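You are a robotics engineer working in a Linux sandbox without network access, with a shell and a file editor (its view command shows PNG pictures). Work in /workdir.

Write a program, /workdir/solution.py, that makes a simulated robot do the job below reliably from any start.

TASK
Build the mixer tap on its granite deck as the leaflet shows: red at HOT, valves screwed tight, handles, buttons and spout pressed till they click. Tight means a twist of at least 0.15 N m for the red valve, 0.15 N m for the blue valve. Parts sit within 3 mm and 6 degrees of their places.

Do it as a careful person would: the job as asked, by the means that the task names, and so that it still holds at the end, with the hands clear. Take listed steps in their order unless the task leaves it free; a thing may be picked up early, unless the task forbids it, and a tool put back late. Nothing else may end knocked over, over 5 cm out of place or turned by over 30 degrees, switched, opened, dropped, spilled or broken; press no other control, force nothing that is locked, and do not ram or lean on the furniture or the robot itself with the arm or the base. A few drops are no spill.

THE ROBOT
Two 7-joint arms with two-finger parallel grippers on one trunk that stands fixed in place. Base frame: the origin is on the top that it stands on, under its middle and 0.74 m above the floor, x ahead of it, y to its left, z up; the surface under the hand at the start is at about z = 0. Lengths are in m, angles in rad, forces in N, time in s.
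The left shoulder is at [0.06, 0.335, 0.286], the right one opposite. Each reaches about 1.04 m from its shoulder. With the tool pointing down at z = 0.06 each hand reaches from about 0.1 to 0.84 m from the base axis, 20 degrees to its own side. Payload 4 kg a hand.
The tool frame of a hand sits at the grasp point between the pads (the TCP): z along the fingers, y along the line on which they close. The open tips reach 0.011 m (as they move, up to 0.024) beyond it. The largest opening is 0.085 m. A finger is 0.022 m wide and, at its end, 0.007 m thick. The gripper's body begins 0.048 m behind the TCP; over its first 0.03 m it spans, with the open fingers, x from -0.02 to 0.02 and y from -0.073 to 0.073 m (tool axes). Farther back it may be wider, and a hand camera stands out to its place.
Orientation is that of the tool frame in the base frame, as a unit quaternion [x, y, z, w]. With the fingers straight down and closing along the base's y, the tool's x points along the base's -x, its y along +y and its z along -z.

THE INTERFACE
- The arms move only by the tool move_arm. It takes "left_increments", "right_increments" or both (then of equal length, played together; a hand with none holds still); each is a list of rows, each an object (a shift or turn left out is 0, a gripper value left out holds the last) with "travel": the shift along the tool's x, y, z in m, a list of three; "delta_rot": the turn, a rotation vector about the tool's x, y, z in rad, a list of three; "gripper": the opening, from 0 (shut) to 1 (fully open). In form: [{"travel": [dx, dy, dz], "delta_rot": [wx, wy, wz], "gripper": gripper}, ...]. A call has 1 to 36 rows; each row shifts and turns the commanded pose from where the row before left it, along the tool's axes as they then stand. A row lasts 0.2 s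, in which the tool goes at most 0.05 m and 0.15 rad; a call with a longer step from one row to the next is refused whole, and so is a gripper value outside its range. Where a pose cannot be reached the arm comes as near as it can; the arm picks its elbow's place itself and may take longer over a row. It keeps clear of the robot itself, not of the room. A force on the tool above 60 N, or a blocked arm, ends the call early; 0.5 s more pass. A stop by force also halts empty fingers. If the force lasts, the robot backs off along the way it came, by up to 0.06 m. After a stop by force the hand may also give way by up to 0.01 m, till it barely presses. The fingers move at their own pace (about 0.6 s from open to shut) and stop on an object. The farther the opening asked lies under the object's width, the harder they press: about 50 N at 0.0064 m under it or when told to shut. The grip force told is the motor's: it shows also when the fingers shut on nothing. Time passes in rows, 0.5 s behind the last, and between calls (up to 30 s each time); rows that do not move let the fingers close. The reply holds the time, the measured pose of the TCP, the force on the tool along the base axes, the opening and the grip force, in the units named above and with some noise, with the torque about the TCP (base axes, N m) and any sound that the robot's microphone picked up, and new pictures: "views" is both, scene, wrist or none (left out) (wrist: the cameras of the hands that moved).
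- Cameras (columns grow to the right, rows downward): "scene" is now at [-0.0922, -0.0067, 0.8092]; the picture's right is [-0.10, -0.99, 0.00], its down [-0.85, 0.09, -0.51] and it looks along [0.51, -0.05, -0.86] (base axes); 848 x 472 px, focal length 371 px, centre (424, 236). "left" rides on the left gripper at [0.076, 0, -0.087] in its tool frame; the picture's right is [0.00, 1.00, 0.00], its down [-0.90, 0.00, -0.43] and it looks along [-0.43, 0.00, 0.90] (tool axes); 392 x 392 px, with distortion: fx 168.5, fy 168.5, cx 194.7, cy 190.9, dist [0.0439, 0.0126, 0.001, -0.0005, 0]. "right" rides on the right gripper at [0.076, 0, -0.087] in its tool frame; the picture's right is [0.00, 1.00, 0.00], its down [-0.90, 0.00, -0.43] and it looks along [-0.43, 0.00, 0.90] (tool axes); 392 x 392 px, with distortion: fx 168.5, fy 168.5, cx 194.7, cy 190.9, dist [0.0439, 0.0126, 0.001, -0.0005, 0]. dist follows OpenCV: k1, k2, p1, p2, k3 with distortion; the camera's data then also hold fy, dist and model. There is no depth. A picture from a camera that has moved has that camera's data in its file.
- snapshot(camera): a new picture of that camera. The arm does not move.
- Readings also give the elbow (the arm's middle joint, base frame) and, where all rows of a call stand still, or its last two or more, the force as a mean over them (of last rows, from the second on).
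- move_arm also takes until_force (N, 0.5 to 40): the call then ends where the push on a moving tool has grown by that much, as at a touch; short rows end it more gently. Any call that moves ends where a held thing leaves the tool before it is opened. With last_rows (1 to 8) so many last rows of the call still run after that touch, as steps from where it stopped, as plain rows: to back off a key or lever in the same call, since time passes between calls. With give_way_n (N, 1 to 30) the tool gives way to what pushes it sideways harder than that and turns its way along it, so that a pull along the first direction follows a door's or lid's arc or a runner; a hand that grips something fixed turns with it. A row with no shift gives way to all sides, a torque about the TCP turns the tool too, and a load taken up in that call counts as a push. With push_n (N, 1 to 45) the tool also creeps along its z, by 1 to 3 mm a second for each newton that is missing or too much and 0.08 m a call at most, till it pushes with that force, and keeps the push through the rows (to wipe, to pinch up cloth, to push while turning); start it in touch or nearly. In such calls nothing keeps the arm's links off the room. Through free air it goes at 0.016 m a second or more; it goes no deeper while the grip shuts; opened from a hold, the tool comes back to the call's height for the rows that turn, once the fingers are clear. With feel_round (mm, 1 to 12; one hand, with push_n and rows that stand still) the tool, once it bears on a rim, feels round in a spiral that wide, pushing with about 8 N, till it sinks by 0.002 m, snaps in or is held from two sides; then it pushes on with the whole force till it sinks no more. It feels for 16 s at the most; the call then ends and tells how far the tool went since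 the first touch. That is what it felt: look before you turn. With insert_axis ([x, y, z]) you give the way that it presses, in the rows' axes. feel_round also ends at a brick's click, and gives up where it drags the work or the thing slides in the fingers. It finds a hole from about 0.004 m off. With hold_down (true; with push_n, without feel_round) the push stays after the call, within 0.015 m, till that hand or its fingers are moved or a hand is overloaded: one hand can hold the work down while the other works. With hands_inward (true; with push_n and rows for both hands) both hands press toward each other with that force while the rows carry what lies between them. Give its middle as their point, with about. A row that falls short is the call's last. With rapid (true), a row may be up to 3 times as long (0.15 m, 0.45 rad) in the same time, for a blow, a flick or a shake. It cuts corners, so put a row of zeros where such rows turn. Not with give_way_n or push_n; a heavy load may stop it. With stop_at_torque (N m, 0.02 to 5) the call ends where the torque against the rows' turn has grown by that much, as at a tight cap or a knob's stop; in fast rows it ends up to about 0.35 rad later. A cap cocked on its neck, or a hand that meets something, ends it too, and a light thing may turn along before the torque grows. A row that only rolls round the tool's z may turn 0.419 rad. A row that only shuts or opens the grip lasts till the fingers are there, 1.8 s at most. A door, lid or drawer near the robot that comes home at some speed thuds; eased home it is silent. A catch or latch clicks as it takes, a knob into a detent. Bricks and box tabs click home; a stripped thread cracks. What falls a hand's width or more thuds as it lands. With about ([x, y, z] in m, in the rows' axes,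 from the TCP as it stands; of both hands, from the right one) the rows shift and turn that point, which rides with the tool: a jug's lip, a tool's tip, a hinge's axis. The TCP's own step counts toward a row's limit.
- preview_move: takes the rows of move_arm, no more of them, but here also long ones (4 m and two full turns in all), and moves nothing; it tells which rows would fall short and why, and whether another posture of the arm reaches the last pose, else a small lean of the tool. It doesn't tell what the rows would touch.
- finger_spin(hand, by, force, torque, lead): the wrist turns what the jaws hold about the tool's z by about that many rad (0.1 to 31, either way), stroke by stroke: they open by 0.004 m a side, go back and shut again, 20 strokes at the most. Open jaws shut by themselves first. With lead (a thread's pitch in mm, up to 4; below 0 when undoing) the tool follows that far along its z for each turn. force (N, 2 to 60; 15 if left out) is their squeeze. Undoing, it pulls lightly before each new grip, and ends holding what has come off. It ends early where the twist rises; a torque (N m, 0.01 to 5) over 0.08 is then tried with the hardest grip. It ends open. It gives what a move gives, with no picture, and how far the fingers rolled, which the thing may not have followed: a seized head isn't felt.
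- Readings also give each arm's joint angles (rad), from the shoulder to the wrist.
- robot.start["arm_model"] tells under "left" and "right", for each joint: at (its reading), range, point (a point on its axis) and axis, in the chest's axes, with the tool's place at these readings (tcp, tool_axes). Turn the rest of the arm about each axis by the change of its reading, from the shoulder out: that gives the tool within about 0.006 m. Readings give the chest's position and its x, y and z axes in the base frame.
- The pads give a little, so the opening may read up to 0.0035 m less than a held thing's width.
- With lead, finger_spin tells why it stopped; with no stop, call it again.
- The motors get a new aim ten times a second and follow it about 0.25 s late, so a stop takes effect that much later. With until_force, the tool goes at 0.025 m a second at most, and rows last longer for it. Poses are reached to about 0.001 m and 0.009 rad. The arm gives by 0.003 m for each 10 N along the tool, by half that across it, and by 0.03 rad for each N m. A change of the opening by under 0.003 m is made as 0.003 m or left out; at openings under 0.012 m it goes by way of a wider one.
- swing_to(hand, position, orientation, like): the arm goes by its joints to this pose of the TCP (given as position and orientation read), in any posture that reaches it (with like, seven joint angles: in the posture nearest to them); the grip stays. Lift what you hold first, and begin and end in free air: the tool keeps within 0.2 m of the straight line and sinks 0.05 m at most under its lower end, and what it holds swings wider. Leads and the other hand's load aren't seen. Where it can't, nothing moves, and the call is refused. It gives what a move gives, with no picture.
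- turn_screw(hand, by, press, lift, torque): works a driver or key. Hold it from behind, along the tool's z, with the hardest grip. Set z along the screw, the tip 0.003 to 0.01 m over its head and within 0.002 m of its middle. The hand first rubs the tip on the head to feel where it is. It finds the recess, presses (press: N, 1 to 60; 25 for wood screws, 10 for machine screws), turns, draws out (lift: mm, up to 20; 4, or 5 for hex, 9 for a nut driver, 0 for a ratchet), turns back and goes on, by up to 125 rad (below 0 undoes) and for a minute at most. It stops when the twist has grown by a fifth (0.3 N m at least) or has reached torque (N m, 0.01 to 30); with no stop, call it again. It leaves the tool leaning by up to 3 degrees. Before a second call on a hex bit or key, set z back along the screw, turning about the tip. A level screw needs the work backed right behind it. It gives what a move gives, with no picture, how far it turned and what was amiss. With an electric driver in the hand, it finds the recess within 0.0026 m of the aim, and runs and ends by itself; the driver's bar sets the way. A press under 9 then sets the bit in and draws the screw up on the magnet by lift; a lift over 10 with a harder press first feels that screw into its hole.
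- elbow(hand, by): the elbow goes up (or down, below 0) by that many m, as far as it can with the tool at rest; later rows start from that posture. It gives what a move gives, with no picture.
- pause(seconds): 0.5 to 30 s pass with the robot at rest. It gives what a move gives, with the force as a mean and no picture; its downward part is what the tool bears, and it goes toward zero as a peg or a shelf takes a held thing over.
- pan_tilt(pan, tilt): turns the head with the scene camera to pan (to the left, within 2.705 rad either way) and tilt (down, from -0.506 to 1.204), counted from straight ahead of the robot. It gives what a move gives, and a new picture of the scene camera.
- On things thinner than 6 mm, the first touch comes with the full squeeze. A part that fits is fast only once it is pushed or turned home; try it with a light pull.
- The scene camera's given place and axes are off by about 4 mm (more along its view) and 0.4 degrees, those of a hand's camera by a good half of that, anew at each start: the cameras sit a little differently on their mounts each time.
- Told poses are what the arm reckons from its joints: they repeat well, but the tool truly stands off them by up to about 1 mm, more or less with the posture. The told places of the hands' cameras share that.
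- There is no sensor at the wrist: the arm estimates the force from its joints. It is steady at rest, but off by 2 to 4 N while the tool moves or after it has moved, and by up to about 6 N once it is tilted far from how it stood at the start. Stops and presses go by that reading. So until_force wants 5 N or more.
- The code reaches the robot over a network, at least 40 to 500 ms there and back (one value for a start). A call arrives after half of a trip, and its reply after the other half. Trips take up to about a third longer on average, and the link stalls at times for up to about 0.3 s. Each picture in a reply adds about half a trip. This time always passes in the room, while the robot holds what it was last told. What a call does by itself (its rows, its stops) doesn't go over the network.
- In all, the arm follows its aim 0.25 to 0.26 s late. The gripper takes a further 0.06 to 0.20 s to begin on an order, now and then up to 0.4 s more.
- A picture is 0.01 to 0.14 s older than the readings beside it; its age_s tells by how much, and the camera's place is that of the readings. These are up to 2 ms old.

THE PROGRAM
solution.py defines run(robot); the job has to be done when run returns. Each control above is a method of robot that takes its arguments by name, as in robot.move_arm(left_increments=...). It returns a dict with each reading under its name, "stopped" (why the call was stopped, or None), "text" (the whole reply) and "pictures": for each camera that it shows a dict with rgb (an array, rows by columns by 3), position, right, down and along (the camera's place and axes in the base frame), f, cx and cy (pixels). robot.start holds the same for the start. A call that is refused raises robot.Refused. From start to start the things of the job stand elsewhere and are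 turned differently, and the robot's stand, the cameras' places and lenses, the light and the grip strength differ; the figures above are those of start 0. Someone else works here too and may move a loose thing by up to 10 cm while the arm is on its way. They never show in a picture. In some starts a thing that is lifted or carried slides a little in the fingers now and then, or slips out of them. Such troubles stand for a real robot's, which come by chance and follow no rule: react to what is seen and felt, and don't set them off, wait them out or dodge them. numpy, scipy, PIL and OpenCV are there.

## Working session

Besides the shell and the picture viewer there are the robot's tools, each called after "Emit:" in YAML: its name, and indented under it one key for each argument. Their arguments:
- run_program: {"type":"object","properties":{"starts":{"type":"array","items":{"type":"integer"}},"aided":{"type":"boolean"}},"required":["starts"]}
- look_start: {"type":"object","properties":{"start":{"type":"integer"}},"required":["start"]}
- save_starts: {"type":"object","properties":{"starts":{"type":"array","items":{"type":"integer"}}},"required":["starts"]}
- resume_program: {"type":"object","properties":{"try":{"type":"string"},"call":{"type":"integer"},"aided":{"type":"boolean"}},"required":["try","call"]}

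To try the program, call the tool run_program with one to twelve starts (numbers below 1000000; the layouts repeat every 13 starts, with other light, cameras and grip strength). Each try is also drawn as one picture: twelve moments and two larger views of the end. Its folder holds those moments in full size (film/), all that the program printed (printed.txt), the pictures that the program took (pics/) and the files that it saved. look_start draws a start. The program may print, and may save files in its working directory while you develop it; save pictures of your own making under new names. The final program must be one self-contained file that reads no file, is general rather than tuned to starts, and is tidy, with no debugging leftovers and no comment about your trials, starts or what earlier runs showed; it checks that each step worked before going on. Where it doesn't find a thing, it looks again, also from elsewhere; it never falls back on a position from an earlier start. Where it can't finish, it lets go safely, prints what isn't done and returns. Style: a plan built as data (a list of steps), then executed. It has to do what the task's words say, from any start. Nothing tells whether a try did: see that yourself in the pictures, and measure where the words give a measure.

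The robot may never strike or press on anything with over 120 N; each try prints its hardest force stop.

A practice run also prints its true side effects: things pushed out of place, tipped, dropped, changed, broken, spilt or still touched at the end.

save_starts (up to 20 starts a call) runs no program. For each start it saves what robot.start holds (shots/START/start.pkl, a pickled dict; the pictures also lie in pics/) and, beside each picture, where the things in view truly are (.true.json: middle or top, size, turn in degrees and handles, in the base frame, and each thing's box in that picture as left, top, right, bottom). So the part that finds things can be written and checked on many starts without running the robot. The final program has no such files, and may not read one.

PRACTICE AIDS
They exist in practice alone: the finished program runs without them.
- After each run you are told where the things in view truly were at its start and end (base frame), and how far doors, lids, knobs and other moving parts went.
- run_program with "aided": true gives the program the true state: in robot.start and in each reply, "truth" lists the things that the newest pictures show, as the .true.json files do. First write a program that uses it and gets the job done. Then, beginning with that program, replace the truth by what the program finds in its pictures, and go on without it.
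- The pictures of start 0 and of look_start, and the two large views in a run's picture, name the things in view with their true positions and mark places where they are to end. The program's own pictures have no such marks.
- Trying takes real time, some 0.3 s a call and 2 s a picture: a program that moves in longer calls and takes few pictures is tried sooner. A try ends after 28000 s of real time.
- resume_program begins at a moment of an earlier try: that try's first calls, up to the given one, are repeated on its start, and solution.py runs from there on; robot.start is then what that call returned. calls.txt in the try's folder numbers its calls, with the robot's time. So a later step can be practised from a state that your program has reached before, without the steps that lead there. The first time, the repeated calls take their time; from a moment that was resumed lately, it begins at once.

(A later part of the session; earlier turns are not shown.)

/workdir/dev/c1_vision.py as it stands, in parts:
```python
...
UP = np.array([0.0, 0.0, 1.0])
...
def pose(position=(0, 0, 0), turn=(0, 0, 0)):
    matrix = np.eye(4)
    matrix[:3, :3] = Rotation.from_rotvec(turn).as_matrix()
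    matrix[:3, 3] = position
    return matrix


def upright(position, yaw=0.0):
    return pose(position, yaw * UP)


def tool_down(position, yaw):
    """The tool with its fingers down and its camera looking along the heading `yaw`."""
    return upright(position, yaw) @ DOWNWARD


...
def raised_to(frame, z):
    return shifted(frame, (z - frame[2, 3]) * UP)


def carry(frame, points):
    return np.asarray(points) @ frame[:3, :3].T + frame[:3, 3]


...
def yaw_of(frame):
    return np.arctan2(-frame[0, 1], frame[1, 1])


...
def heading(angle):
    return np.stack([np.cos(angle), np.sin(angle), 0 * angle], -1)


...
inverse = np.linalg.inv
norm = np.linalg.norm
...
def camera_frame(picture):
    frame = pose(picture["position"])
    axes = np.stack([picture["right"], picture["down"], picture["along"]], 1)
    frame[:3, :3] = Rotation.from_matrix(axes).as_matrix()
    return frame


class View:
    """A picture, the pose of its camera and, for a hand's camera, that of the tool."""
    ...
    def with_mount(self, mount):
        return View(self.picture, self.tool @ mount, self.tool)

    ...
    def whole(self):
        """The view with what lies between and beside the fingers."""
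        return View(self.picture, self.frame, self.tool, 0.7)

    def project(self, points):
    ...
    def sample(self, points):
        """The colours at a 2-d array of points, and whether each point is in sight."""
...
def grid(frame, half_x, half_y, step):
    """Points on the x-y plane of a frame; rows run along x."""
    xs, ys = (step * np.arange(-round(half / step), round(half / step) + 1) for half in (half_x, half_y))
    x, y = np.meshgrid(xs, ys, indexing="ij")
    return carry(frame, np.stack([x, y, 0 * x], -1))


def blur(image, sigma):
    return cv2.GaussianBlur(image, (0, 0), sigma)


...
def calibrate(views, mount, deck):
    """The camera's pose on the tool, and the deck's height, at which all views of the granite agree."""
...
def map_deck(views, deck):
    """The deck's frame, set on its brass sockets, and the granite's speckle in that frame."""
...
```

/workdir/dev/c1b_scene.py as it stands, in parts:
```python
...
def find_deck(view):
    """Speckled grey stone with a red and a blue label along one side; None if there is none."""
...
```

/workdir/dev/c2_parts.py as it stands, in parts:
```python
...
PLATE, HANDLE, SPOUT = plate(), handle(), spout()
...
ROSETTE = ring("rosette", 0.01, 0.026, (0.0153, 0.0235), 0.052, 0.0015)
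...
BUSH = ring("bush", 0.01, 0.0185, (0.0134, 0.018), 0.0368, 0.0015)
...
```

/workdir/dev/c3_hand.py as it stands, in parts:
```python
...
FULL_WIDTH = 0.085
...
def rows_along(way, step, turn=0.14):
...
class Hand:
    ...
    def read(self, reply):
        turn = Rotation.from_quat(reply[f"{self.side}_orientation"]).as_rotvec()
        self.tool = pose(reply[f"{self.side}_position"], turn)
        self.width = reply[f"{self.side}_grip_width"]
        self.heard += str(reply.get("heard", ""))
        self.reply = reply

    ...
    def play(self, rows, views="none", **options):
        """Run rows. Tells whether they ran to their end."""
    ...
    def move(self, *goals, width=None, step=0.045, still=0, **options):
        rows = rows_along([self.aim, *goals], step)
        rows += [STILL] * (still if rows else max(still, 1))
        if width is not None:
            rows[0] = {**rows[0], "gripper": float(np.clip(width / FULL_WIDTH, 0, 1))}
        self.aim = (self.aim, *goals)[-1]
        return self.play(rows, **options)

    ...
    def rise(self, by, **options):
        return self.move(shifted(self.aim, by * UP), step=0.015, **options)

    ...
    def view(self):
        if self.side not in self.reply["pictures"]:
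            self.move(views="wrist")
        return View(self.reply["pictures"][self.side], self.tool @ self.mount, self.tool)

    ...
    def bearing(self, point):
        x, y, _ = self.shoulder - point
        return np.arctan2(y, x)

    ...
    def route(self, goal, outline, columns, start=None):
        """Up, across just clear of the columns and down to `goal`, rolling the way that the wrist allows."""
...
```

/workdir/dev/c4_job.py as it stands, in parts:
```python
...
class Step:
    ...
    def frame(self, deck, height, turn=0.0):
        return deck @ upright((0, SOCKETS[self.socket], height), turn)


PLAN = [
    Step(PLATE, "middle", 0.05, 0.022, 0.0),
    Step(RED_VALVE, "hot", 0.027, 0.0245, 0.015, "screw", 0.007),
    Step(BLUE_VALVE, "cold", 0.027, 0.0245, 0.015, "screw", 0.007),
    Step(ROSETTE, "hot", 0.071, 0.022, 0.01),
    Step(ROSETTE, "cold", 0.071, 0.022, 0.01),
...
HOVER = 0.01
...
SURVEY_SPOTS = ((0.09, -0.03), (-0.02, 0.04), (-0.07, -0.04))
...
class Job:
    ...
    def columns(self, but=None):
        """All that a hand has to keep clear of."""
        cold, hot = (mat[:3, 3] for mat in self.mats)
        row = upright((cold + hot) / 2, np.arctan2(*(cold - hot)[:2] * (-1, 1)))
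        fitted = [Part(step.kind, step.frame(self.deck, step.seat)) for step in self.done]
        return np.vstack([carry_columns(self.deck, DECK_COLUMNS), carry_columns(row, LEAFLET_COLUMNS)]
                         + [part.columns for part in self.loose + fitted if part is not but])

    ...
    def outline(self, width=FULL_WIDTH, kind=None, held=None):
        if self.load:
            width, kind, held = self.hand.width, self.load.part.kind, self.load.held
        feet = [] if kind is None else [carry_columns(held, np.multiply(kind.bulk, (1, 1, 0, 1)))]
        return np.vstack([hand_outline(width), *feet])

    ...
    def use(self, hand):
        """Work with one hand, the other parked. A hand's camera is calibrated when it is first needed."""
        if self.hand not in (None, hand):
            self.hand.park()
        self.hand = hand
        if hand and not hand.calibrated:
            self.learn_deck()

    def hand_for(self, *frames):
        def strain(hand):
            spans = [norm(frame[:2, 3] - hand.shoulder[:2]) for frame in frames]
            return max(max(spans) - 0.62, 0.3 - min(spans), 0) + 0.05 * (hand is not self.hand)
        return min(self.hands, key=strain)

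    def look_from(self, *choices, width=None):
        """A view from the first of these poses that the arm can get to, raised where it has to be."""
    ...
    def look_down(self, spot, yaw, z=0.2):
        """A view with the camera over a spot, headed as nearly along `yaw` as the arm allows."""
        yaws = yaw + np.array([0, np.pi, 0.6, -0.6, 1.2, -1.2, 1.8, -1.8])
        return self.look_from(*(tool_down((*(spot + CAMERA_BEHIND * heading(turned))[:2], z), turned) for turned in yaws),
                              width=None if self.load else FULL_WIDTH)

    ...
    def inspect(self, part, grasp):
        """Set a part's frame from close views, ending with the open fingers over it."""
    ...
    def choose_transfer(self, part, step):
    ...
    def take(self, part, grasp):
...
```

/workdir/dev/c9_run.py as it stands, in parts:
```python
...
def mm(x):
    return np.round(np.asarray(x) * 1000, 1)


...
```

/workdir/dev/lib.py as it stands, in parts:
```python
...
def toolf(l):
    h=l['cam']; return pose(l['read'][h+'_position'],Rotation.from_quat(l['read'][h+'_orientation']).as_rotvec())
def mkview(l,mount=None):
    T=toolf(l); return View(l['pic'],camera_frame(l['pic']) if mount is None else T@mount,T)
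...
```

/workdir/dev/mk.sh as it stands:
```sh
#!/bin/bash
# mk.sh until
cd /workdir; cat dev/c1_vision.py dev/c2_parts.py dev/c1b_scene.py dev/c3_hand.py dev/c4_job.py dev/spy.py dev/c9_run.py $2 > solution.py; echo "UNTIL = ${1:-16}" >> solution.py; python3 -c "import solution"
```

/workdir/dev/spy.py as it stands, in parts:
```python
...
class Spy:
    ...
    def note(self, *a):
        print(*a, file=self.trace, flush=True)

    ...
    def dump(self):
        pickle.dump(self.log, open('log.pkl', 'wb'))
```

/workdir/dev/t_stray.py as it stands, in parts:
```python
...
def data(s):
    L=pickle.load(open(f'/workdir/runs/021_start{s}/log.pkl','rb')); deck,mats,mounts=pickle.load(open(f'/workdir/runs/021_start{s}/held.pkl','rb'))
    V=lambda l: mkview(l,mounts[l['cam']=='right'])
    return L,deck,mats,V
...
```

```bash
cd /workdir && cat dev/x2.py dev/t_stray.py dev/t_stray2.py dev/lib.py; ls runs | tail -30; df -h /workdir | tail -1
```

```text
def experiment(job):
    rng = np.random.default_rng(int(abs(job.deck[0, 3]) * 1e5))
    for step in PLAN[1:]:
        SPY.tag = 'drop ' + step.kind.name
        note('=====', step)
        try:
            part = max((p for p in job.loose if p.kind is step.kind), key=lambda part: carry(inverse(job.deck), part.frame[:3, 3])[0])
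            hand, grasp, turn = job.choose_transfer(part, step)
            if not job.inspect(part, grasp):
                job.loose.remove(part)
                continue
            job.take(part, grasp)
            over = step.frame(job.deck, step.entry + HOVER, turn) @ inverse(job.load.held)
            rows = rows_along([hand.aim, *hand.route(over, job.outline(), job.columns())], 0.045)
            k = int(rng.integers(0, min(6, len(rows) - 1)))
            rows = rows[:k + 3]
            rows[k] = {**rows[k], 'gripper': (step.kind.width + 0.006) / FULL_WIDTH}
            hand.play(rows)
            hand.aim = hand.tool
            job.load = None
            hand.look(raised_to(hand.aim, 0.22), width=FULL_WIDTH)
            note('dropped', k)
        except Setback as e:
            note('SETBACK', e)
            job.load = None
            job.hand.move(raised_to(job.hand.aim, 0.22), width=FULL_WIDTH)
    SPY.tag = 'head'
    job.head_view()
    known = {}
    for i, mat in enumerate(job.mats):
        SPY.tag = f'survey{i}'
        job.loose = []
        job.use(job.hand_for(mat, job.deck))
        outward = np.sign(carry(inverse(job.deck), mat[:3, 3])[1])
        for x, y in SURVEY_SPOTS:
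            job.look_down(carry(mat, (x, y * outward, 0)), yaw_of(mat) + outward * np.pi / 2)
    things = SPY.last['truth'] + [t for l in SPY.log[-7:] for t in l['read']['truth']]
    things = list({(t['name'], tuple(t['centre'])): t for t in things if t['tilt'] > 8}.values())
    for t in sorted(things, key=lambda t: t['centre'][1]):
        SPY.tag = 'close ' + t['name'] + str(t['centre'])
        spot = np.array(t['centre'])
        try:
            job.use(job.hand_for(pose(spot), job.deck))
            for d in (-0.5, 0.9):
                yaw = job.hand.bearing(spot) + d
                job.look_down(spot - 0.03 * heading(yaw), yaw, 0.07 + spot[2])
        except Setback as e:
            note('SETBACK', e)
    pickle.dump((job.deck, job.mats, [h.mount for h in job.hands]), open('held.pkl', 'wb'))
exec(open('/workdir/dev/lib.py').read())
def data(s):
    L=pickle.load(open(f'/workdir/runs/021_start{s}/log.pkl','rb')); deck,mats,mounts=pickle.load(open(f'/workdir/runs/021_start{s}/held.pkl','rb'))
    V=lambda l: mkview(l,mounts[l['cam']=='right'])
    return L,deck,mats,V
if __name__=='__main__':
    rows=[]
    for s,m in ((8,0),(11,0),(3,1),(10,1)):
        L,deck,mats,V=data(s)
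        views=[V(l) for l in L if l['tag']==f'survey{m}'][-3:]
        P=grid(raised_to(mats[m],0.02),0.21,0.2,0.001)
        A=[];S=[]
        for v in views:
            c,seen=v.sample(P); c=np.log(np.maximum(blur(c,1),0)+12); a=c[...,0]-c[...,2]
            A.append(np.where(seen,a,np.nan)); S.append(np.where(seen[...,None],np.exp(c),np.nan))
            print(s,np.percentile(a[seen],[5,25,50,75,95]).round(2).tolist(),end=' ')
        print()
        col=np.nan_to_num(np.nanmean(S,0))[...,::-1]; a=np.nan_to_num(np.nanmean(A,0))
        rows.append(np.vstack([col.clip(0,255).astype(np.uint8),cv2.applyColorMap((np.clip((a+0.1)/0.9,0,1)*255).astype(np.uint8),cv2.COLORMAP_TURBO)]))
    cv2.imwrite('/tmp/b3.png',np.hstack(rows))
__name__='x'
exec(open('/workdir/dev/t_stray.py').read()); exec(open('/workdir/dev/c2b_stray.py').read())
KINDS={k.name:k for k in LOOKS}
def kind_of(name): return next(k for n,k in KINDS.items() if name.endswith(n))
def tilt(f): return round(np.degrees(np.arccos(np.clip(f[2,2],-1,1))))
def mid(p): return carry(p.frame,(0.042 if p.kind is SPOUT else 0,0,p.kind.height/2))
for s in (8,11):
    L,deck,mats,V=data(s)
    for tag in dict.fromkeys(l['tag'] for l in L if l['tag'].startswith('close')):
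        ls=[l for l in L if l['tag']==tag and l['cam']!='scene']
        c=np.array(eval(tag[tag.index('['):])); t=next(t for l in ls for t in l['read']['truth'] if t['centre']==c.tolist())
        k=kind_of(t['name']); t0=time.time()
        h=0.11 if k is SPOUT else 0.05
        G=sorted(shape_guesses([V(l) for l in ls],pose((c[0]+0.004,c[1]-0.003,0)),(h,h),k,(0,0.009),0.001),key=lambda g:-g[0])
        G=[g for g in G if norm(mid(g[1])[:2]-c[:2])<0.025]
        g,p=G[0]; a=p.frame[:3,2]
        other=next((q for q in G if q[1].frame[:3,2]@a<0.5),(0,p))
        print(s,k.name,'true',t['tilt'],t['yaw'],'got',tilt(p.frame),round(np.degrees(wrap(np.arctan2(a[1],a[0])-np.radians(t['yaw']-90),np.pi))),mm(mid(p)-c),round(p.score,2),'2nd',tilt(other[1].frame),round(other[0]/g,2),round(time.time()-t0,1))
import sys,time,pickle,glob
exec(''.join(open('/workdir/dev/'+f).read() for f in ('c1_vision.py','c2_parts.py','c1b_scene.py')))
np.set_printoptions(precision=1,suppress=True,linewidth=200)
def toolf(l):
    h=l['cam']; return pose(l['read'][h+'_position'],Rotation.from_quat(l['read'][h+'_orientation']).as_rotvec())
def mkview(l,mount=None):
    T=toolf(l); return View(l['pic'],camera_frame(l['pic']) if mount is None else T@mount,T)
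def mm(x): return np.round(np.asarray(x)*1000,1)
012_start0
013_start1
013_start10
013_start2
013_start5
013_start6
014_start1
014_start6
015_start1
015_start2
016_start1
017_start1
018_start1
019_start1
020_start0
020_start10
020_start11
020_start12
020_start17
020_start2
020_start3
020_start5
020_start6
020_start7
020_start8
020_start9
021_start10
021_start11
021_start3
021_start8
/dev/vda        252G  3.2G   78G   4% /
```

```bash
cd /workdir && cat > dev/t_c.py <<'EOF'
__name__='x'
exec(open('/workdir/dev/t_stray.py').read())
tiles=[]
for s in (8,11):
    L,deck,mats,V=data(s)
    for tag in dict.fromkeys(l['tag'] for l in L if l['tag'].startswith('close')):
        ls=[l for l in L if l['tag']==tag and l['cam']!='scene']
        c=np.array(eval(tag[tag.index('['):]))
        t=next(t for l in ls for t in l['read']['truth'] if t['centre']==c.tolist())
        print(s,t['name'],t['tilt'],t['yaw'],mm(c),len(ls))
        if 'valve' in tag or 'spout' in tag: continue
        for l in ls[:2]:
            v=V(l); u=v.project(c).round().astype(int)
            im=cv2.getRectSubPix(l['pic']['rgb'],(90,90),(float(u[0]),float(u[1])))
            im=cv2.resize(im,None,fx=2.4,fy=2.4,interpolation=cv2.INTER_CUBIC)[...,::-1].copy()
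            cv2.putText(im,f"{t['name'][-7:]} {t['tilt']}",(2,12),0,0.45,(0,255,0),1); tiles.append(im)
while len(tiles)%6: tiles.append(0*tiles[0])
cv2.imwrite('/tmp/c1.png',np.vstack([np.hstack(tiles[i:i+6]) for i in range(0,len(tiles),6)]))
EOF
python3 dev/t_c.py
```

```text
8 red valve 90 68.0 [ 496. -303.   21.] 2
8 blue valve 90 163.0 [ 641. -258.   12.] 2
8 tall spout collar 157 132.0 [ 340. -233.   22.] 2
8 bell shroud 90 151.0 [450. 141.  21.] 2
8 spline sleeve 90 7.0 [559. 160.   7.] 2
8 red button 90 -26.0 [433. 267.  20.] 2
11 red valve 25 140.0 [ 679. -341.   44.] 2
11 tall spout collar 90 46.0 [ 532. -308.   20.] 2
11 cross handle 180 -91.0 [ 291. -127.   17.] 2
11 cross handle 169 -49.0 [130. -84.  19.] 2
11 bell shroud 17 94.0 [414.  21.  20.] 2
11 red button 180 120.0 [281.  32.  17.] 2
11 spline sleeve 90 132.0 [395. 155.   7.] 2
```

View /tmp/c1.png

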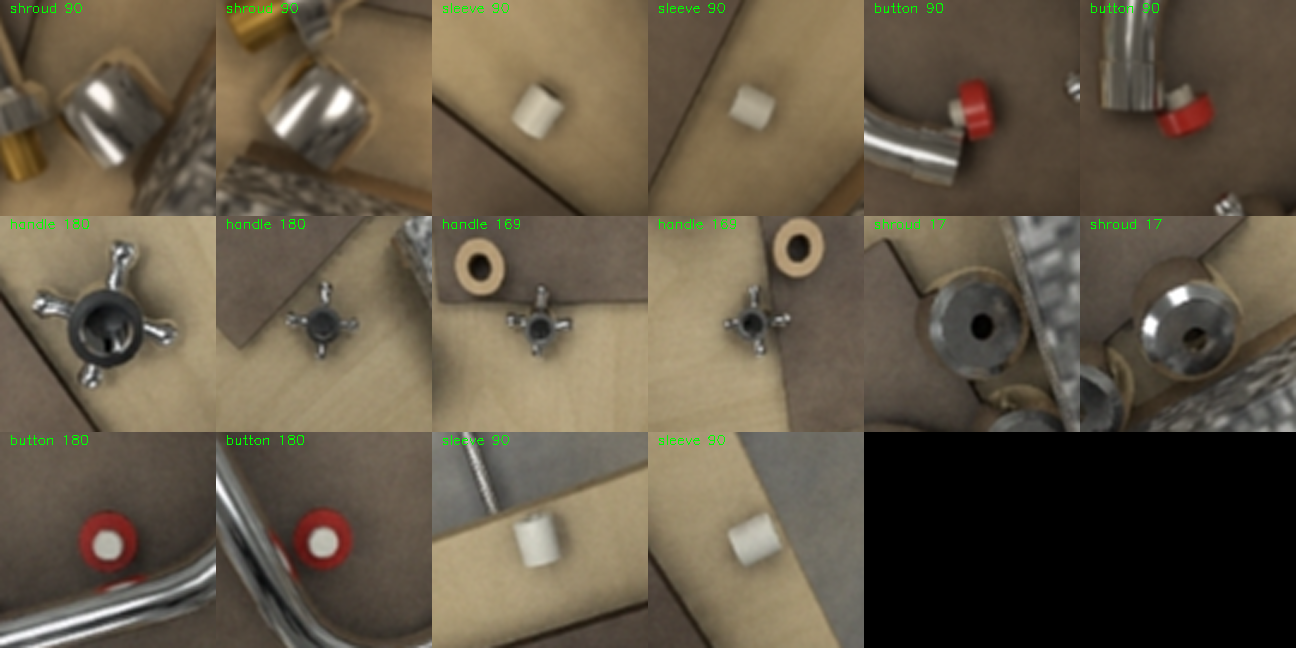

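```bash
cd /workdir && cat > dev/t_c2.py <<'EOF'
__name__='x'
exec(open('/workdir/dev/t_stray.py').read())
tiles=[]
for s in (8,11,3,10):
    L,deck,mats,V=data(s)
    l=[l for l in L if l['cam']=='scene'][-1]
    tiles.append(l['pic']['rgb'][...,::-1])
cv2.imwrite('/tmp/c2.png',np.vstack([np.hstack(tiles[:2]),np.hstack(tiles[2:])]))
EOF
python3 dev/t_c2.py
```

```text
(no output)
```

View /tmp/c2.png

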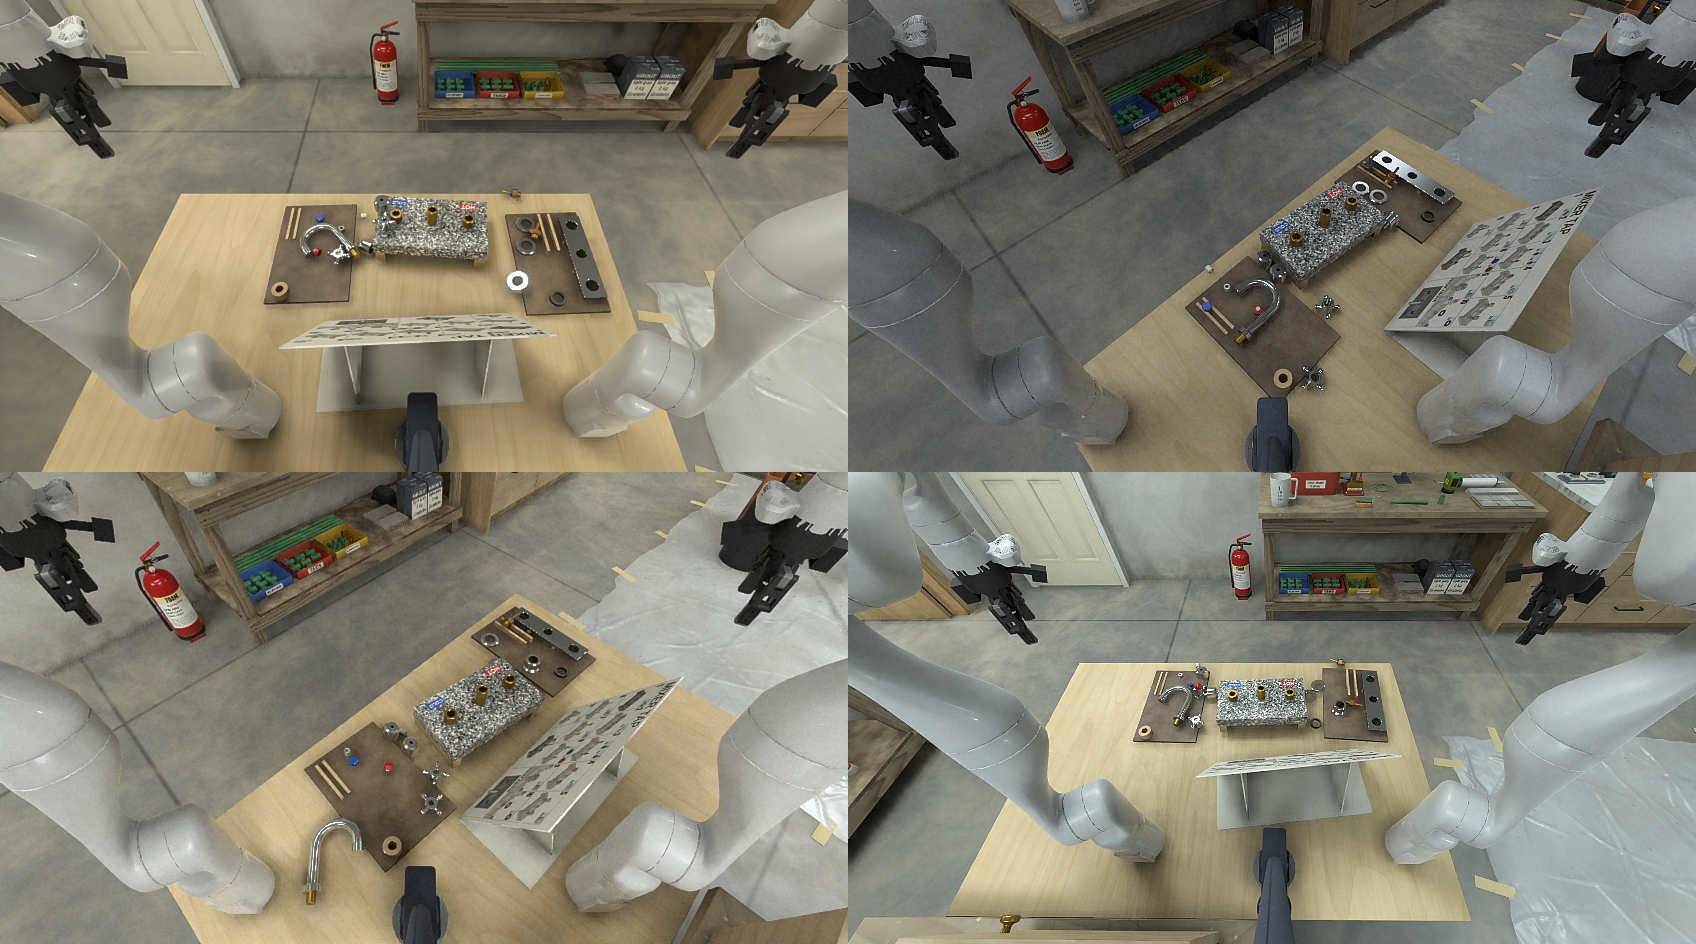

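```bash
cd /workdir && cat > dev/x3.py <<'EOF'


def experiment(job):
    rng = np.random.default_rng(int(abs(job.deck[0, 3]) * 1e5) + 1)
    steps = [s for s in PLAN[1:] if s.kind not in (ROSETTE, BUSH) or rng.random() < 0.3]
    steps = [s for s in steps if rng.random() < 0.75]
    cases = []
    for step in steps:
        SPY.tag = 'drop ' + step.kind.name
        note('=====', step)
        try:
            part = max((p for p in job.loose if p.kind is step.kind), key=lambda part: carry(inverse(job.deck), part.frame[:3, 3])[0])
            hand, grasp, turn = job.choose_transfer(part, step)
            if not job.inspect(part, grasp):
                job.loose.remove(part)
                continue
            before = [t for t in SPY.last['truth'] if t['name'].endswith(step.kind.name)]
            name = min(before, key=lambda t: norm(np.array(t['centre'])[:2] - part.frame[:2, 3]))['name']
            others = [t['centre'] for t in before if norm(np.array(t['centre'])[:2] - part.frame[:2, 3]) > 0.02 and step.kind is not SPOUT]
            job.take(part, grasp)
            over = step.frame(job.deck, step.entry + HOVER, turn) @ inverse(job.load.held)
            rows = rows_along([hand.aim, *hand.route(over, job.outline(), job.columns())], 0.045)
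            k = int(rng.integers(0, min(9, len(rows) - 1)))
            rows[k] = {**rows[k], 'gripper': (step.kind.width + 0.006) / FULL_WIDTH}
            hand.play(rows)
            hand.aim = hand.tool
            job.load = None
            hand.rise(0.06, width=FULL_WIDTH)
            SPY.tag = f'wide{len(cases)}'
            area = upright(part.frame[:3, 3] * (1, 1, 0), yaw_of(job.deck))
            outward = np.sign(carry(inverse(job.deck), area[:3, 3])[1])
            seen = []
            for x, y in SURVEY_SPOTS:
                job.look_down(carry(area, (x, y * outward, 0)), yaw_of(area) + outward * np.pi / 2)
                seen += [t for t in SPY.last['truth'] if t['name'] == name]
            known = others + [carry(p.frame, (0, 0, p.kind.height / 2)) for p in job.loose if p.kind is step.kind] + [c['truth']['centre'] for c in cases if c['truth'] and c['kind'] == step.kind.name]
            seen = [t for t in seen if all(norm(np.subtract(t['centre'], o)) > 0.008 for o in known)]
            t = seen[-1] if seen else None
            case = dict(kind=step.kind.name, k=k, origin=part.frame, truth=t, loose=[(p.kind.name, p.frame) for p in job.loose], deck=job.deck)
            note('dropped', k, t and (t['tilt'], mm(t['centre'])))
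            if t:
                SPY.tag = f'close{len(cases)}'
                spot = np.array(t['centre'])
                job.use(job.hand_for(pose(spot), job.deck))
                for d in (-2.1, -0.7, 0.7, 2.1):
                    yaw = job.hand.bearing(spot) + d
                    try:
                        job.look_from(tool_down(spot - 0.02 * heading(yaw) + (0.05 + 0.04 * (step.kind is SPOUT)) * UP, yaw), width=FULL_WIDTH)
                    except Setback as e:
                        note('SETBACK', e)
            cases.append(case)
        except Setback as e:
            note('SETBACK', e)
            job.load = None
            job.hand.move(raised_to(job.hand.aim, 0.22), width=FULL_WIDTH)
    pickle.dump((cases, job.mats, job.speckle, [h.mount for h in job.hands]), open('held.pkl', 'wb'))
EOF
dev/mk.sh 16 dev/x3.py
```

```text
(no output)
```

Emit:
run_program:
  starts: [1,2,4,5,7,9]
  aided: true

```text
start 1: the program ran to its end; ended at 454 s after 259 calls; force stops 0; side effects: none; picture: runs/022_start1/film.png
truly, at the start (base frame, m): granite tap deck middle [0.441, -0.174, 0.062], turned 134.0 degrees; cover plate middle [0.712, -0.401, 0.022], turned -126.0 degrees; flat rosette middle [0.673, -0.233, 0.014], turned 144.0 degrees; bell shroud middle [0.374, 0.062, 0.024], turned 133.0 degrees; spline sleeve middle [0.327, 0.112, 0.017], turned 133.0 degrees; flat rosette middle [0.628, -0.294, 0.014], turned 144.0 degrees; bell shroud middle [0.323, 0.014, 0.024], turned 133.0 degrees; spline sleeve middle [0.283, 0.071, 0.017], turned 133.0 degrees; tall spout collar middle [0.589, -0.366, 0.024], turned 144.0 degrees; spout bush middle [0.575, -0.443, 0.014], turned 144.0 degrees; red valve middle [0.683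, -0.33, 0.04], turned 144.0 degrees; cross handle middle [0.263, -0.031, 0.026], turned 133.0 degrees; red button middle [0.239, 0.118, 0.018], turned 133.0 degrees; blue valve middle [0.725, -0.274, 0.04], turned 144.0 degrees; cross handle middle [0.205, -0.087, 0.026], turned 133.0 degrees; blue button middle [0.28, 0.157, 0.018], turned 133.0 degrees
truly, at the end (base frame, m): granite tap deck middle [0.441, -0.174, 0.062], turned 134.0 degrees; cover plate middle [0.712, -0.401, 0.022], turned -126.0 degrees; flat rosette middle [0.619, -0.233, 0.012], turned 122.0 degrees; bell shroud middle [0.411, -0.061, 0.088], turned 99.0 degrees; spline sleeve middle [0.345, 0.077, 0.017], turned 106.0 degrees; flat rosette middle [0.628, -0.294, 0.014], turned 144.0 degrees; bell shroud middle [0.323, 0.015, 0.024], turned 134.0 degrees; spline sleeve middle [0.283, 0.069, 0.017], turned 149.0 degrees; tall spout collar middle [0.539, -0.315, 0.015], turned 103.0 degrees; spout bush middle [0.575, -0.443, 0.014], turned 144.0 degrees; red valve middle [0.671, -0.366, 0.024], turned -67.0 degrees; cross handle middle [0.329, -0.05, 0.019], turned 59.0 degrees; red button middle [0.238, 0.118, 0.018], turned 134.0 degrees; blue valve middle [0.724, -0.274, 0.04], turned 145.0 degrees; cross handle middle [0.205, -0.086, 0.026], turned 134.0 degrees; blue button middle [0.29, 0.128, 0.02], turned -140.0 degrees
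urn experiment(job)
  File "solution.py", line 1516, in experiment
    name = min(before, key=lambda t: norm(np.array(t['centre'])[:2] - part.frame[:2, 3]))['name']
           ~~~^^^^^^^^^^^^^^^^^^^^^^^^^^^^^^^^^^^^^^^^^^^^^^^^^^^^^^^^^^^^^^^^^^^^^^^^^^^
ValueError: min() iterable argument is empty

start 2: the program ran to its end; ended at 611 s after 378 calls; force stops 0; side effects: none; picture: runs/022_start2/film.png
truly, at the start (base frame, m): granite tap deck middle [0.459, 0.005, 0.062], turned 69.0 degrees; cover plate middle [0.445, -0.397, 0.022], turned 173.0 degrees; flat rosette middle [0.572, -0.28, 0.014], turned 83.0 degrees; bell shroud middle [0.565, 0.217, 0.024], turned 90.0 degrees; spline sleeve middle [0.565, 0.285, 0.017], turned 90.0 degrees; flat rosette middle [0.498, -0.271, 0.014], turned 83.0 degrees; bell shroud middle [0.495, 0.217, 0.024], turned 90.0 degrees; spline sleeve middle [0.505, 0.285, 0.017], turned 90.0 degrees; tall spout collar middle [0.415, -0.272, 0.024], turned 83.0 degrees; spout bush middle [0.341, -0.298, 0.014], turned 83.0 degrees; red valve middle [0.493, -0.337, 0.04], turned 83.0 degrees; cross handle middle [0.42, 0.225, 0.026], turned 90.0 degrees; red button middle [0.505, 0.35, 0.018], turned 90.0 degrees; blue valve middle [0.562, -0.346, 0.04], turned 83.0 degrees; cross handle middle [0.34, 0.225, 0.026], turned 90.0 degrees; blue button middle [0.562, 0.35, 0.018], turned 90.0 degrees
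truly, at the end (base frame, m): granite tap deck middle [0.459, 0.005, 0.062], turned 69.0 degrees; cover plate middle [0.445, -0.397, 0.022], turned 173.0 degrees; flat rosette middle [0.572, -0.281, 0.014], turned 83.0 degrees; bell shroud middle [0.566, 0.216, 0.024], turned 86.0 degrees; spline sleeve middle [0.548, 0.253, 0.017], turned 81.0 degrees; flat rosette middle [0.498, -0.271, 0.014], turned 83.0 degrees; bell shroud middle [0.495, 0.195, 0.024], turned 72.0 degrees; spline sleeve middle [0.502, 0.258, 0.017], turned 78.0 degrees; tall spout collar middle [0.465, -0.198, 0.015], turned 59.0 degrees; spout bush middle [0.341, -0.298, 0.014], turned 83.0 degrees; red valve middle [0.49, -0.338, 0.04], turned 88.0 degrees; cross handle middle [0.447, 0.25, 0.028], turned 121.0 degrees; red button middle [0.515, 0.349, 0.018], turned 108.0 degrees; blue valve middle [0.558, -0.346, 0.04], turned 92.0 degrees; cross handle middle [0.323, 0.141, 0.019], turned 130.0 degrees; swan neck spout middle [0.428, 0.405, 0.023], turned -118.0 degrees

start 4: the simulator could not run this start; take another

start 5: the program ran to its end; ended at 501 s after 303 calls; force stops 0; side effects: none; picture: runs/022_start5/film.png
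truly, at the start (base frame, m): granite tap deck middle [0.475, 0.1, 0.062], turned 97.0 degrees; cover plate middle [0.478, -0.293, 0.022], turned -174.0 degrees; flat rosette middle [0.576, -0.151, 0.014], turned 96.0 degrees; bell shroud middle [0.565, 0.317, 0.024], turned 90.0 degrees; spline sleeve middle [0.565, 0.385, 0.017], turned 90.0 degrees; flat rosette middle [0.501, -0.159, 0.014], turned 96.0 degrees; bell shroud middle [0.495, 0.317, 0.024], turned 90.0 degrees; spline sleeve middle [0.505, 0.385, 0.017], turned 90.0 degrees; tall spout collar middle [0.421, -0.179, 0.024], turned 96.0 degrees; spout bush middle [0.355, -0.221, 0.014], turned 96.0 degrees; red valve middle [0.511, -0.224, 0.04], turned 96.0 degrees; cross handle middle [0.42, 0.325, 0.026], turned 90.0 degrees; red button middle [0.505, 0.45, 0.018], turned 90.0 degrees; blue valve middle [0.581, -0.217, 0.04], turned 96.0 degrees; cross handle middle [0.34, 0.325, 0.026], turned 90.0 degrees; blue button middle [0.562, 0.45, 0.018], turned 90.0 degrees
truly, at the end (base frame, m): granite tap deck middle [0.475, 0.1, 0.062], turned 97.0 degrees; cover plate middle [0.478, -0.293, 0.022], turned -174.0 degrees; flat rosette middle [0.557, -0.117, 0.014], turned 116.0 degrees; bell shroud middle [0.542, 0.193, 0.088], turned 58.0 degrees; spline sleeve middle [0.585, 0.29, 0.016], turned -48.0 degrees; flat rosette middle [0.501, -0.159, 0.014], turned 96.0 degrees; bell shroud middle [0.496, 0.318, 0.024], turned 90.0 degrees; spline sleeve middle [0.505, 0.386, 0.017], turned 90.0 degrees; tall spout collar middle [0.42, -0.176, 0.024], turned 96.0 degrees; spout bush middle [0.405, -0.221, 0.014], turned 93.0 degrees; red valve middle [0.512, -0.225, 0.04], turned 99.0 degrees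; cross handle middle [0.504, 0.267, 0.019], turned -119.0 degrees; red button middle [0.519, 0.452, 0.018], turned 101.0 degrees; blue valve middle [0.581, -0.226, 0.045], turned 99.0 degrees; cross handle middle [0.341, 0.326, 0.026], turned 90.0 degrees; blue button middle [0.547, 0.414, 0.017], turned 80.0 degrees

start 7: the program ran to its end; ended at 312 s after 201 calls; force stops 0; side effects: none; picture: runs/022_start7/film.png
truly, at the start (base frame, m): granite tap deck middle [0.504, 0.089, 0.062], turned 103.0 degrees; cover plate middle [0.458, -0.279, 0.022], turned -176.0 degrees; flat rosette middle [0.561, -0.141, 0.014], turned 94.0 degrees; bell shroud middle [0.557, 0.326, 0.024], turned 89.0 degrees; spline sleeve middle [0.559, 0.394, 0.017], turned 89.0 degrees; flat rosette middle [0.486, -0.146, 0.014], turned 94.0 degrees; bell shroud middle [0.487, 0.327, 0.024], turned 89.0 degrees; spline sleeve middle [0.499, 0.395, 0.017], turned 89.0 degrees; tall spout collar middle [0.405, -0.162, 0.024], turned 94.0 degrees; spout bush middle [0.337, -0.201, 0.014], turned 94.0 degrees; red valve middle [0.493, -0.212, 0.04], turned 94.0 degrees; cross handle middle [0.413, 0.336, 0.026], turned 89.0 degrees; red button middle [0.5, 0.46, 0.018], turned 89.0 degrees; blue valve middle [0.563, -0.207, 0.04], turned 94.0 degrees; cross handle middle [0.333, 0.338, 0.026], turned 89.0 degrees; blue button middle [0.557, 0.459, 0.018], turned 89.0 degrees
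truly, at the end (base frame, m): 
urn experiment(job)
  File "solution.py", line 1516, in experiment
    name = min(before, key=lambda t: norm(np.array(t['centre'])[:2] - part.frame[:2, 3]))['name']
           ~~~^^^^^^^^^^^^^^^^^^^^^^^^^^^^^^^^^^^^^^^^^^^^^^^^^^^^^^^^^^^^^^^^^^^^^^^^^^^
ValueError: min() iterable argument is empty

start 9: the program ran to its end; ended at 416 s after 260 calls; force stops 0; side effects: none; picture: runs/022_start9/film.png
truly, at the start (base frame, m): granite tap deck middle [0.452, -0.141, 0.062], turned 128.0 degrees; cover plate middle [0.722, -0.363, 0.022], turned -133.0 degrees; flat rosette middle [0.701, -0.191, 0.014], turned 137.0 degrees; bell shroud middle [0.387, 0.129, 0.024], turned 135.0 degrees; spline sleeve middle [0.339, 0.177, 0.017], turned 135.0 degrees; flat rosette middle [0.651, -0.247, 0.014], turned 137.0 degrees; bell shroud middle [0.338, 0.079, 0.024], turned 135.0 degrees; spline sleeve middle [0.297, 0.134, 0.017], turned 135.0 degrees; tall spout collar middle [0.603, -0.315, 0.024], turned 137.0 degrees; spout bush middle [0.582, -0.39, 0.014], turned 137.0 degrees; red valve middle [0.701, -0.289, 0.04], turned 137.0 degrees; cross handle middle [0.279, 0.032, 0.026], turned 135.0 degrees; red button middle [0.251, 0.18, 0.018], turned 135.0 degrees; blue valve middle [0.749, -0.238, 0.04], turned 137.0 degrees; cross handle middle [0.223, -0.025, 0.026], turned 135.0 degrees; blue button middle [0.291, 0.221, 0.018], turned 135.0 degrees
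truly, at the end (base frame, m): granite tap deck middle [0.452, -0.141, 0.062], turned 128.0 degrees; cover plate middle [0.722, -0.363, 0.022], turned -133.0 degrees; flat rosette middle [0.701, -0.191, 0.014], turned 137.0 degrees; bell shroud middle [0.437, 0.042, 0.015], turned -76.0 degrees; spline sleeve middle [0.462, 0.079, 0.007], turned 103.0 degrees; flat rosette middle [0.651, -0.247, 0.014], turned 137.0 degrees; bell shroud middle [0.338, 0.08, 0.024], turned 135.0 degrees; spline sleeve middle [0.293, 0.129, 0.017], turned 154.0 degrees; tall spout collar middle [0.601, -0.315, 0.024], turned 137.0 degrees; spout bush middle [0.582, -0.39, 0.014], turned 137.0 degrees; red valve middle [0.639, -0.264, 0.047], turned 119.0 degrees; cross handle middle [0.338, 0.02, 0.025], turned 104.0 degrees; red button middle [0.417, 0.097, 0.011], turned 79.0 degrees; blue valve middle [0.749, -0.237, 0.04], turned 137.0 degrees; cross handle middle [0.22, -0.024, 0.026], turned 136.0 degrees; blue button middle [0.338, 0.092, 0.047], turned 138.0 degrees
urn experiment(job)
  File "solution.py", line 1516, in experiment
    name = min(before, key=lambda t: norm(np.array(t['centre'])[:2] - part.frame[:2, 3]))['name']
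           ~~~^^^^^^^^^^^^^^^^^^^^^^^^^^^^^^^^^^^^^^^^^^^^^^^^^^^^^^^^^^^^^^^^^^^^^^^^^^^
ValueError: min() iterable argument is empty
```

```bash
cd /workdir && cat > dev/mkcases.py <<'EOF'
exec(open('/workdir/dev/lib.py').read())
import re
cases=[]
for s in (1,2,5,7,9):
    L=pickle.load(open(f'/workdir/runs/022_start{s}/log.pkl','rb'))
    tr=open(f'/workdir/runs/022_start{s}/trace.txt').read()
    deck=find_deck(View(L[0]['pic'],camera_frame(L[0]['pic'])))
    mounts={};speckle=None
    for cam in dict.fromkeys(l['cam'] for l in L if l['cam']!='scene'):
        vs=[mkview(l) for l in L if l['cam']==cam][:10]
        m,d=calibrate(vs,inverse(vs[0].tool)@vs[0].frame,deck); mounts[cam]=m
        if speckle is None:
            fit,speckle=map_deck([v.with_mount(m) for v in vs],d); deck=fit.frame
    drops=re.findall(r'===== ([^\n]*) \(\w+\)\n(?:(?!=====).)*?dropped (\d+) ([^\n]*)',tr,re.S)
    for i,(kind,k,rest) in enumerate(drops):
        W=[l for l in L if l['tag']==f'wide{i}' and l['cam']!='scene'][-3:]; C=[l for l in L if l['tag']==f'close{i}' and l['cam']!='scene'][-4:]
        if not C: print(s,kind,k,rest,'no close'); continue
        c=np.array([float(x) for x in re.findall(r'-?[\d.]+',rest)[1:4]])/1000
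        T={ (t['name'],tuple(np.round(t['centre'],2))):t for l in W+C for t in l['read']['truth']}
        t=min(T.values(),key=lambda t:norm(t['centre']-c))
        V=lambda l:(l['pic'],toolf(l)@mounts[l['cam']],toolf(l))
        cases.append(dict(s=s,kind=kind,k=int(k),t=t,wide=[V(l) for l in W],close=[V(l) for l in C],things=[u for u in T.values() if u is not t],deck=deck,speckle=speckle))
        print(len(cases)-1,s,kind,k,t['tilt'],mm(t['centre']),len(C),end=' | ')
pickle.dump(cases,open('/workdir/dev/cases.pkl','wb'))
EOF
python3 dev/mkcases.py
```

```text
0 1 red valve 3 79 [ 671. -366.   24.] 4 | 1 1 blue valve 0 0 [ 724. -274.   40.] 4 | 2 1 rosette 3 15 [ 619. -233.   12.] 4 | 3 1 shroud 6 0 [380. -60.  88.] 4 | 4 1 sleeve 3 0 [345.  77.  17.] 4 | 5 1 sleeve 0 0 [283.  69.  17.] 4 | 6 1 cross handle 4 67 [329. -50.  19.] 4 | 7 1 blue button 0 90 [290. 128.  20.] 4 | 8 1 collar 4 0 [ 539. -315.   15.] 4 | 9 2 red valve 0 0 [ 490. -338.   40.] 4 | 10 2 blue valve 1 0 [ 558. -346.   40.] 4 | 11 2 shroud 6 0 [567. 216.  24.] 4 | 12 2 shroud 3 0 [495. 196.  24.] 4 | 13 2 sleeve 3 0 [548. 253.  17.] 4 | 14 2 sleeve 1 0 [502. 259.  17.] 4 | 15 2 cross handle 1 67 [447. 251.  28.] 4 | 16 2 cross handle 3 67 [323. 141.  19.] 4 | 17 2 blue button 7 180 [601.  92.   8.] 4 | 18 2 collar 4 0 [ 465. -198.   15.] 4 | 19 2 spout 0 95 [428. 405.  23.] 4 | 20 5 red valve 1 0 [ 512. -225.   40.] 4 | 21 5 blue valve 3 28 [ 581. -226.   45.] 4 | 22 5 rosette 2 20 [ 557. -117.   14.] 4 | 23 5 shroud 7 0 [538. 198.  88.] 4 | 5 sleeve 7 None no close
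24 5 cross handle 5 170 [505. 267.  19.] 4 | 25 5 red button 0 0 [506. 451.  18.] 4 | 26 5 blue button 1 0 [547. 413.  17.] 4 | 27 5 collar 2 0 [ 420. -176.   24.] 4 | 28 5 spout 2 80 [457. 475.  24.] 4 | 29 7 red valve 2 63 [ 479. -224.   39.] 4 | 30 7 blue valve 4 90 [520. -85.  12.] 4 | 31 7 shroud 1 0 [561. 327.  24.] 4 | 32 7 shroud 7 0 [501. 227.  88.] 4 | 33 7 sleeve 2 0 [561. 373.  17.] 4 | 7 cross handle 5 None no close
34 9 red valve 4 0 [ 639. -264.   47.] 4 | 35 9 shroud 1 180 [437.  42.  15.] 4 | 36 9 sleeve 5 90 [462.  79.   7.] 4 | 37 9 sleeve 0 0 [294. 128.  17.] 4 | 38 9 cross handle 4 76 [339.  20.  25.] 4 | 39 9 cross handle 0 0 [220. -25.  26.] 4 | 40 9 red button 5 88 [418.  99.  11.] 4 | 41 9 blue button 1 0 [338.  92.  47.] 4 | 42 9 collar 0 0 [ 601. -315.   24.] 4 | 
```

```bash
cd /workdir && cat > dev/t_so.py <<'EOF'
exec(open('/workdir/dev/lib.py').read())
cases=pickle.load(open('dev/cases.pkl','rb'))
def so(view, points, step):
    def chroma(colours):
        red, green, blue = np.moveaxis(np.log(np.maximum(colours, 0) + 12), -1, 0)
        return red - blue, green - (red + blue) / 2, green
    colours, seen = view.sample(points)
    warm, green, grey = chroma(colours)
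    warm = warm - np.percentile(chroma(blur(view.rgb, 2)[20:210:4, ::4])[0], 70)
    g=np.log(view.rgb.mean(2)+12); gy,gx=np.gradient(g); z=gx+1j*gy
    w=lambda a:blur(a.astype(np.float32),2.0)
    lam=np.sqrt(np.maximum(w(abs(z)**2)-np.hypot(w((z**2).real),w((z**2).imag)),0))
    L=View(dict(view.picture,rgb=np.dstack([lam]*3)),view.frame,view.tool,view.clear_below).sample(points)[0][...,0]
    return colours*seen[...,None], warm, L
rows=[]
for i in (3,23,32,35,40,30):
    c=cases[i]; t=np.array(c['t']['centre'])
    v=View(*c['close'][1]).whole(); P=grid(pose(t),0.06,0.06,0.0006)
    a,w,L=so(v,P,0.0006)
    cm=lambda x:cv2.applyColorMap((np.clip(x,0,1)*255).astype(np.uint8),cv2.COLORMAP_TURBO)
    rows.append(np.vstack([a.clip(0,255).astype(np.uint8)[...,::-1],cm((w+0.6)/1.0),cm(L/0.1)]))
cv2.imwrite('/tmp/c3.png',np.hstack(rows))
EOF
python3 dev/t_so.py
```

```text
(no output)
```

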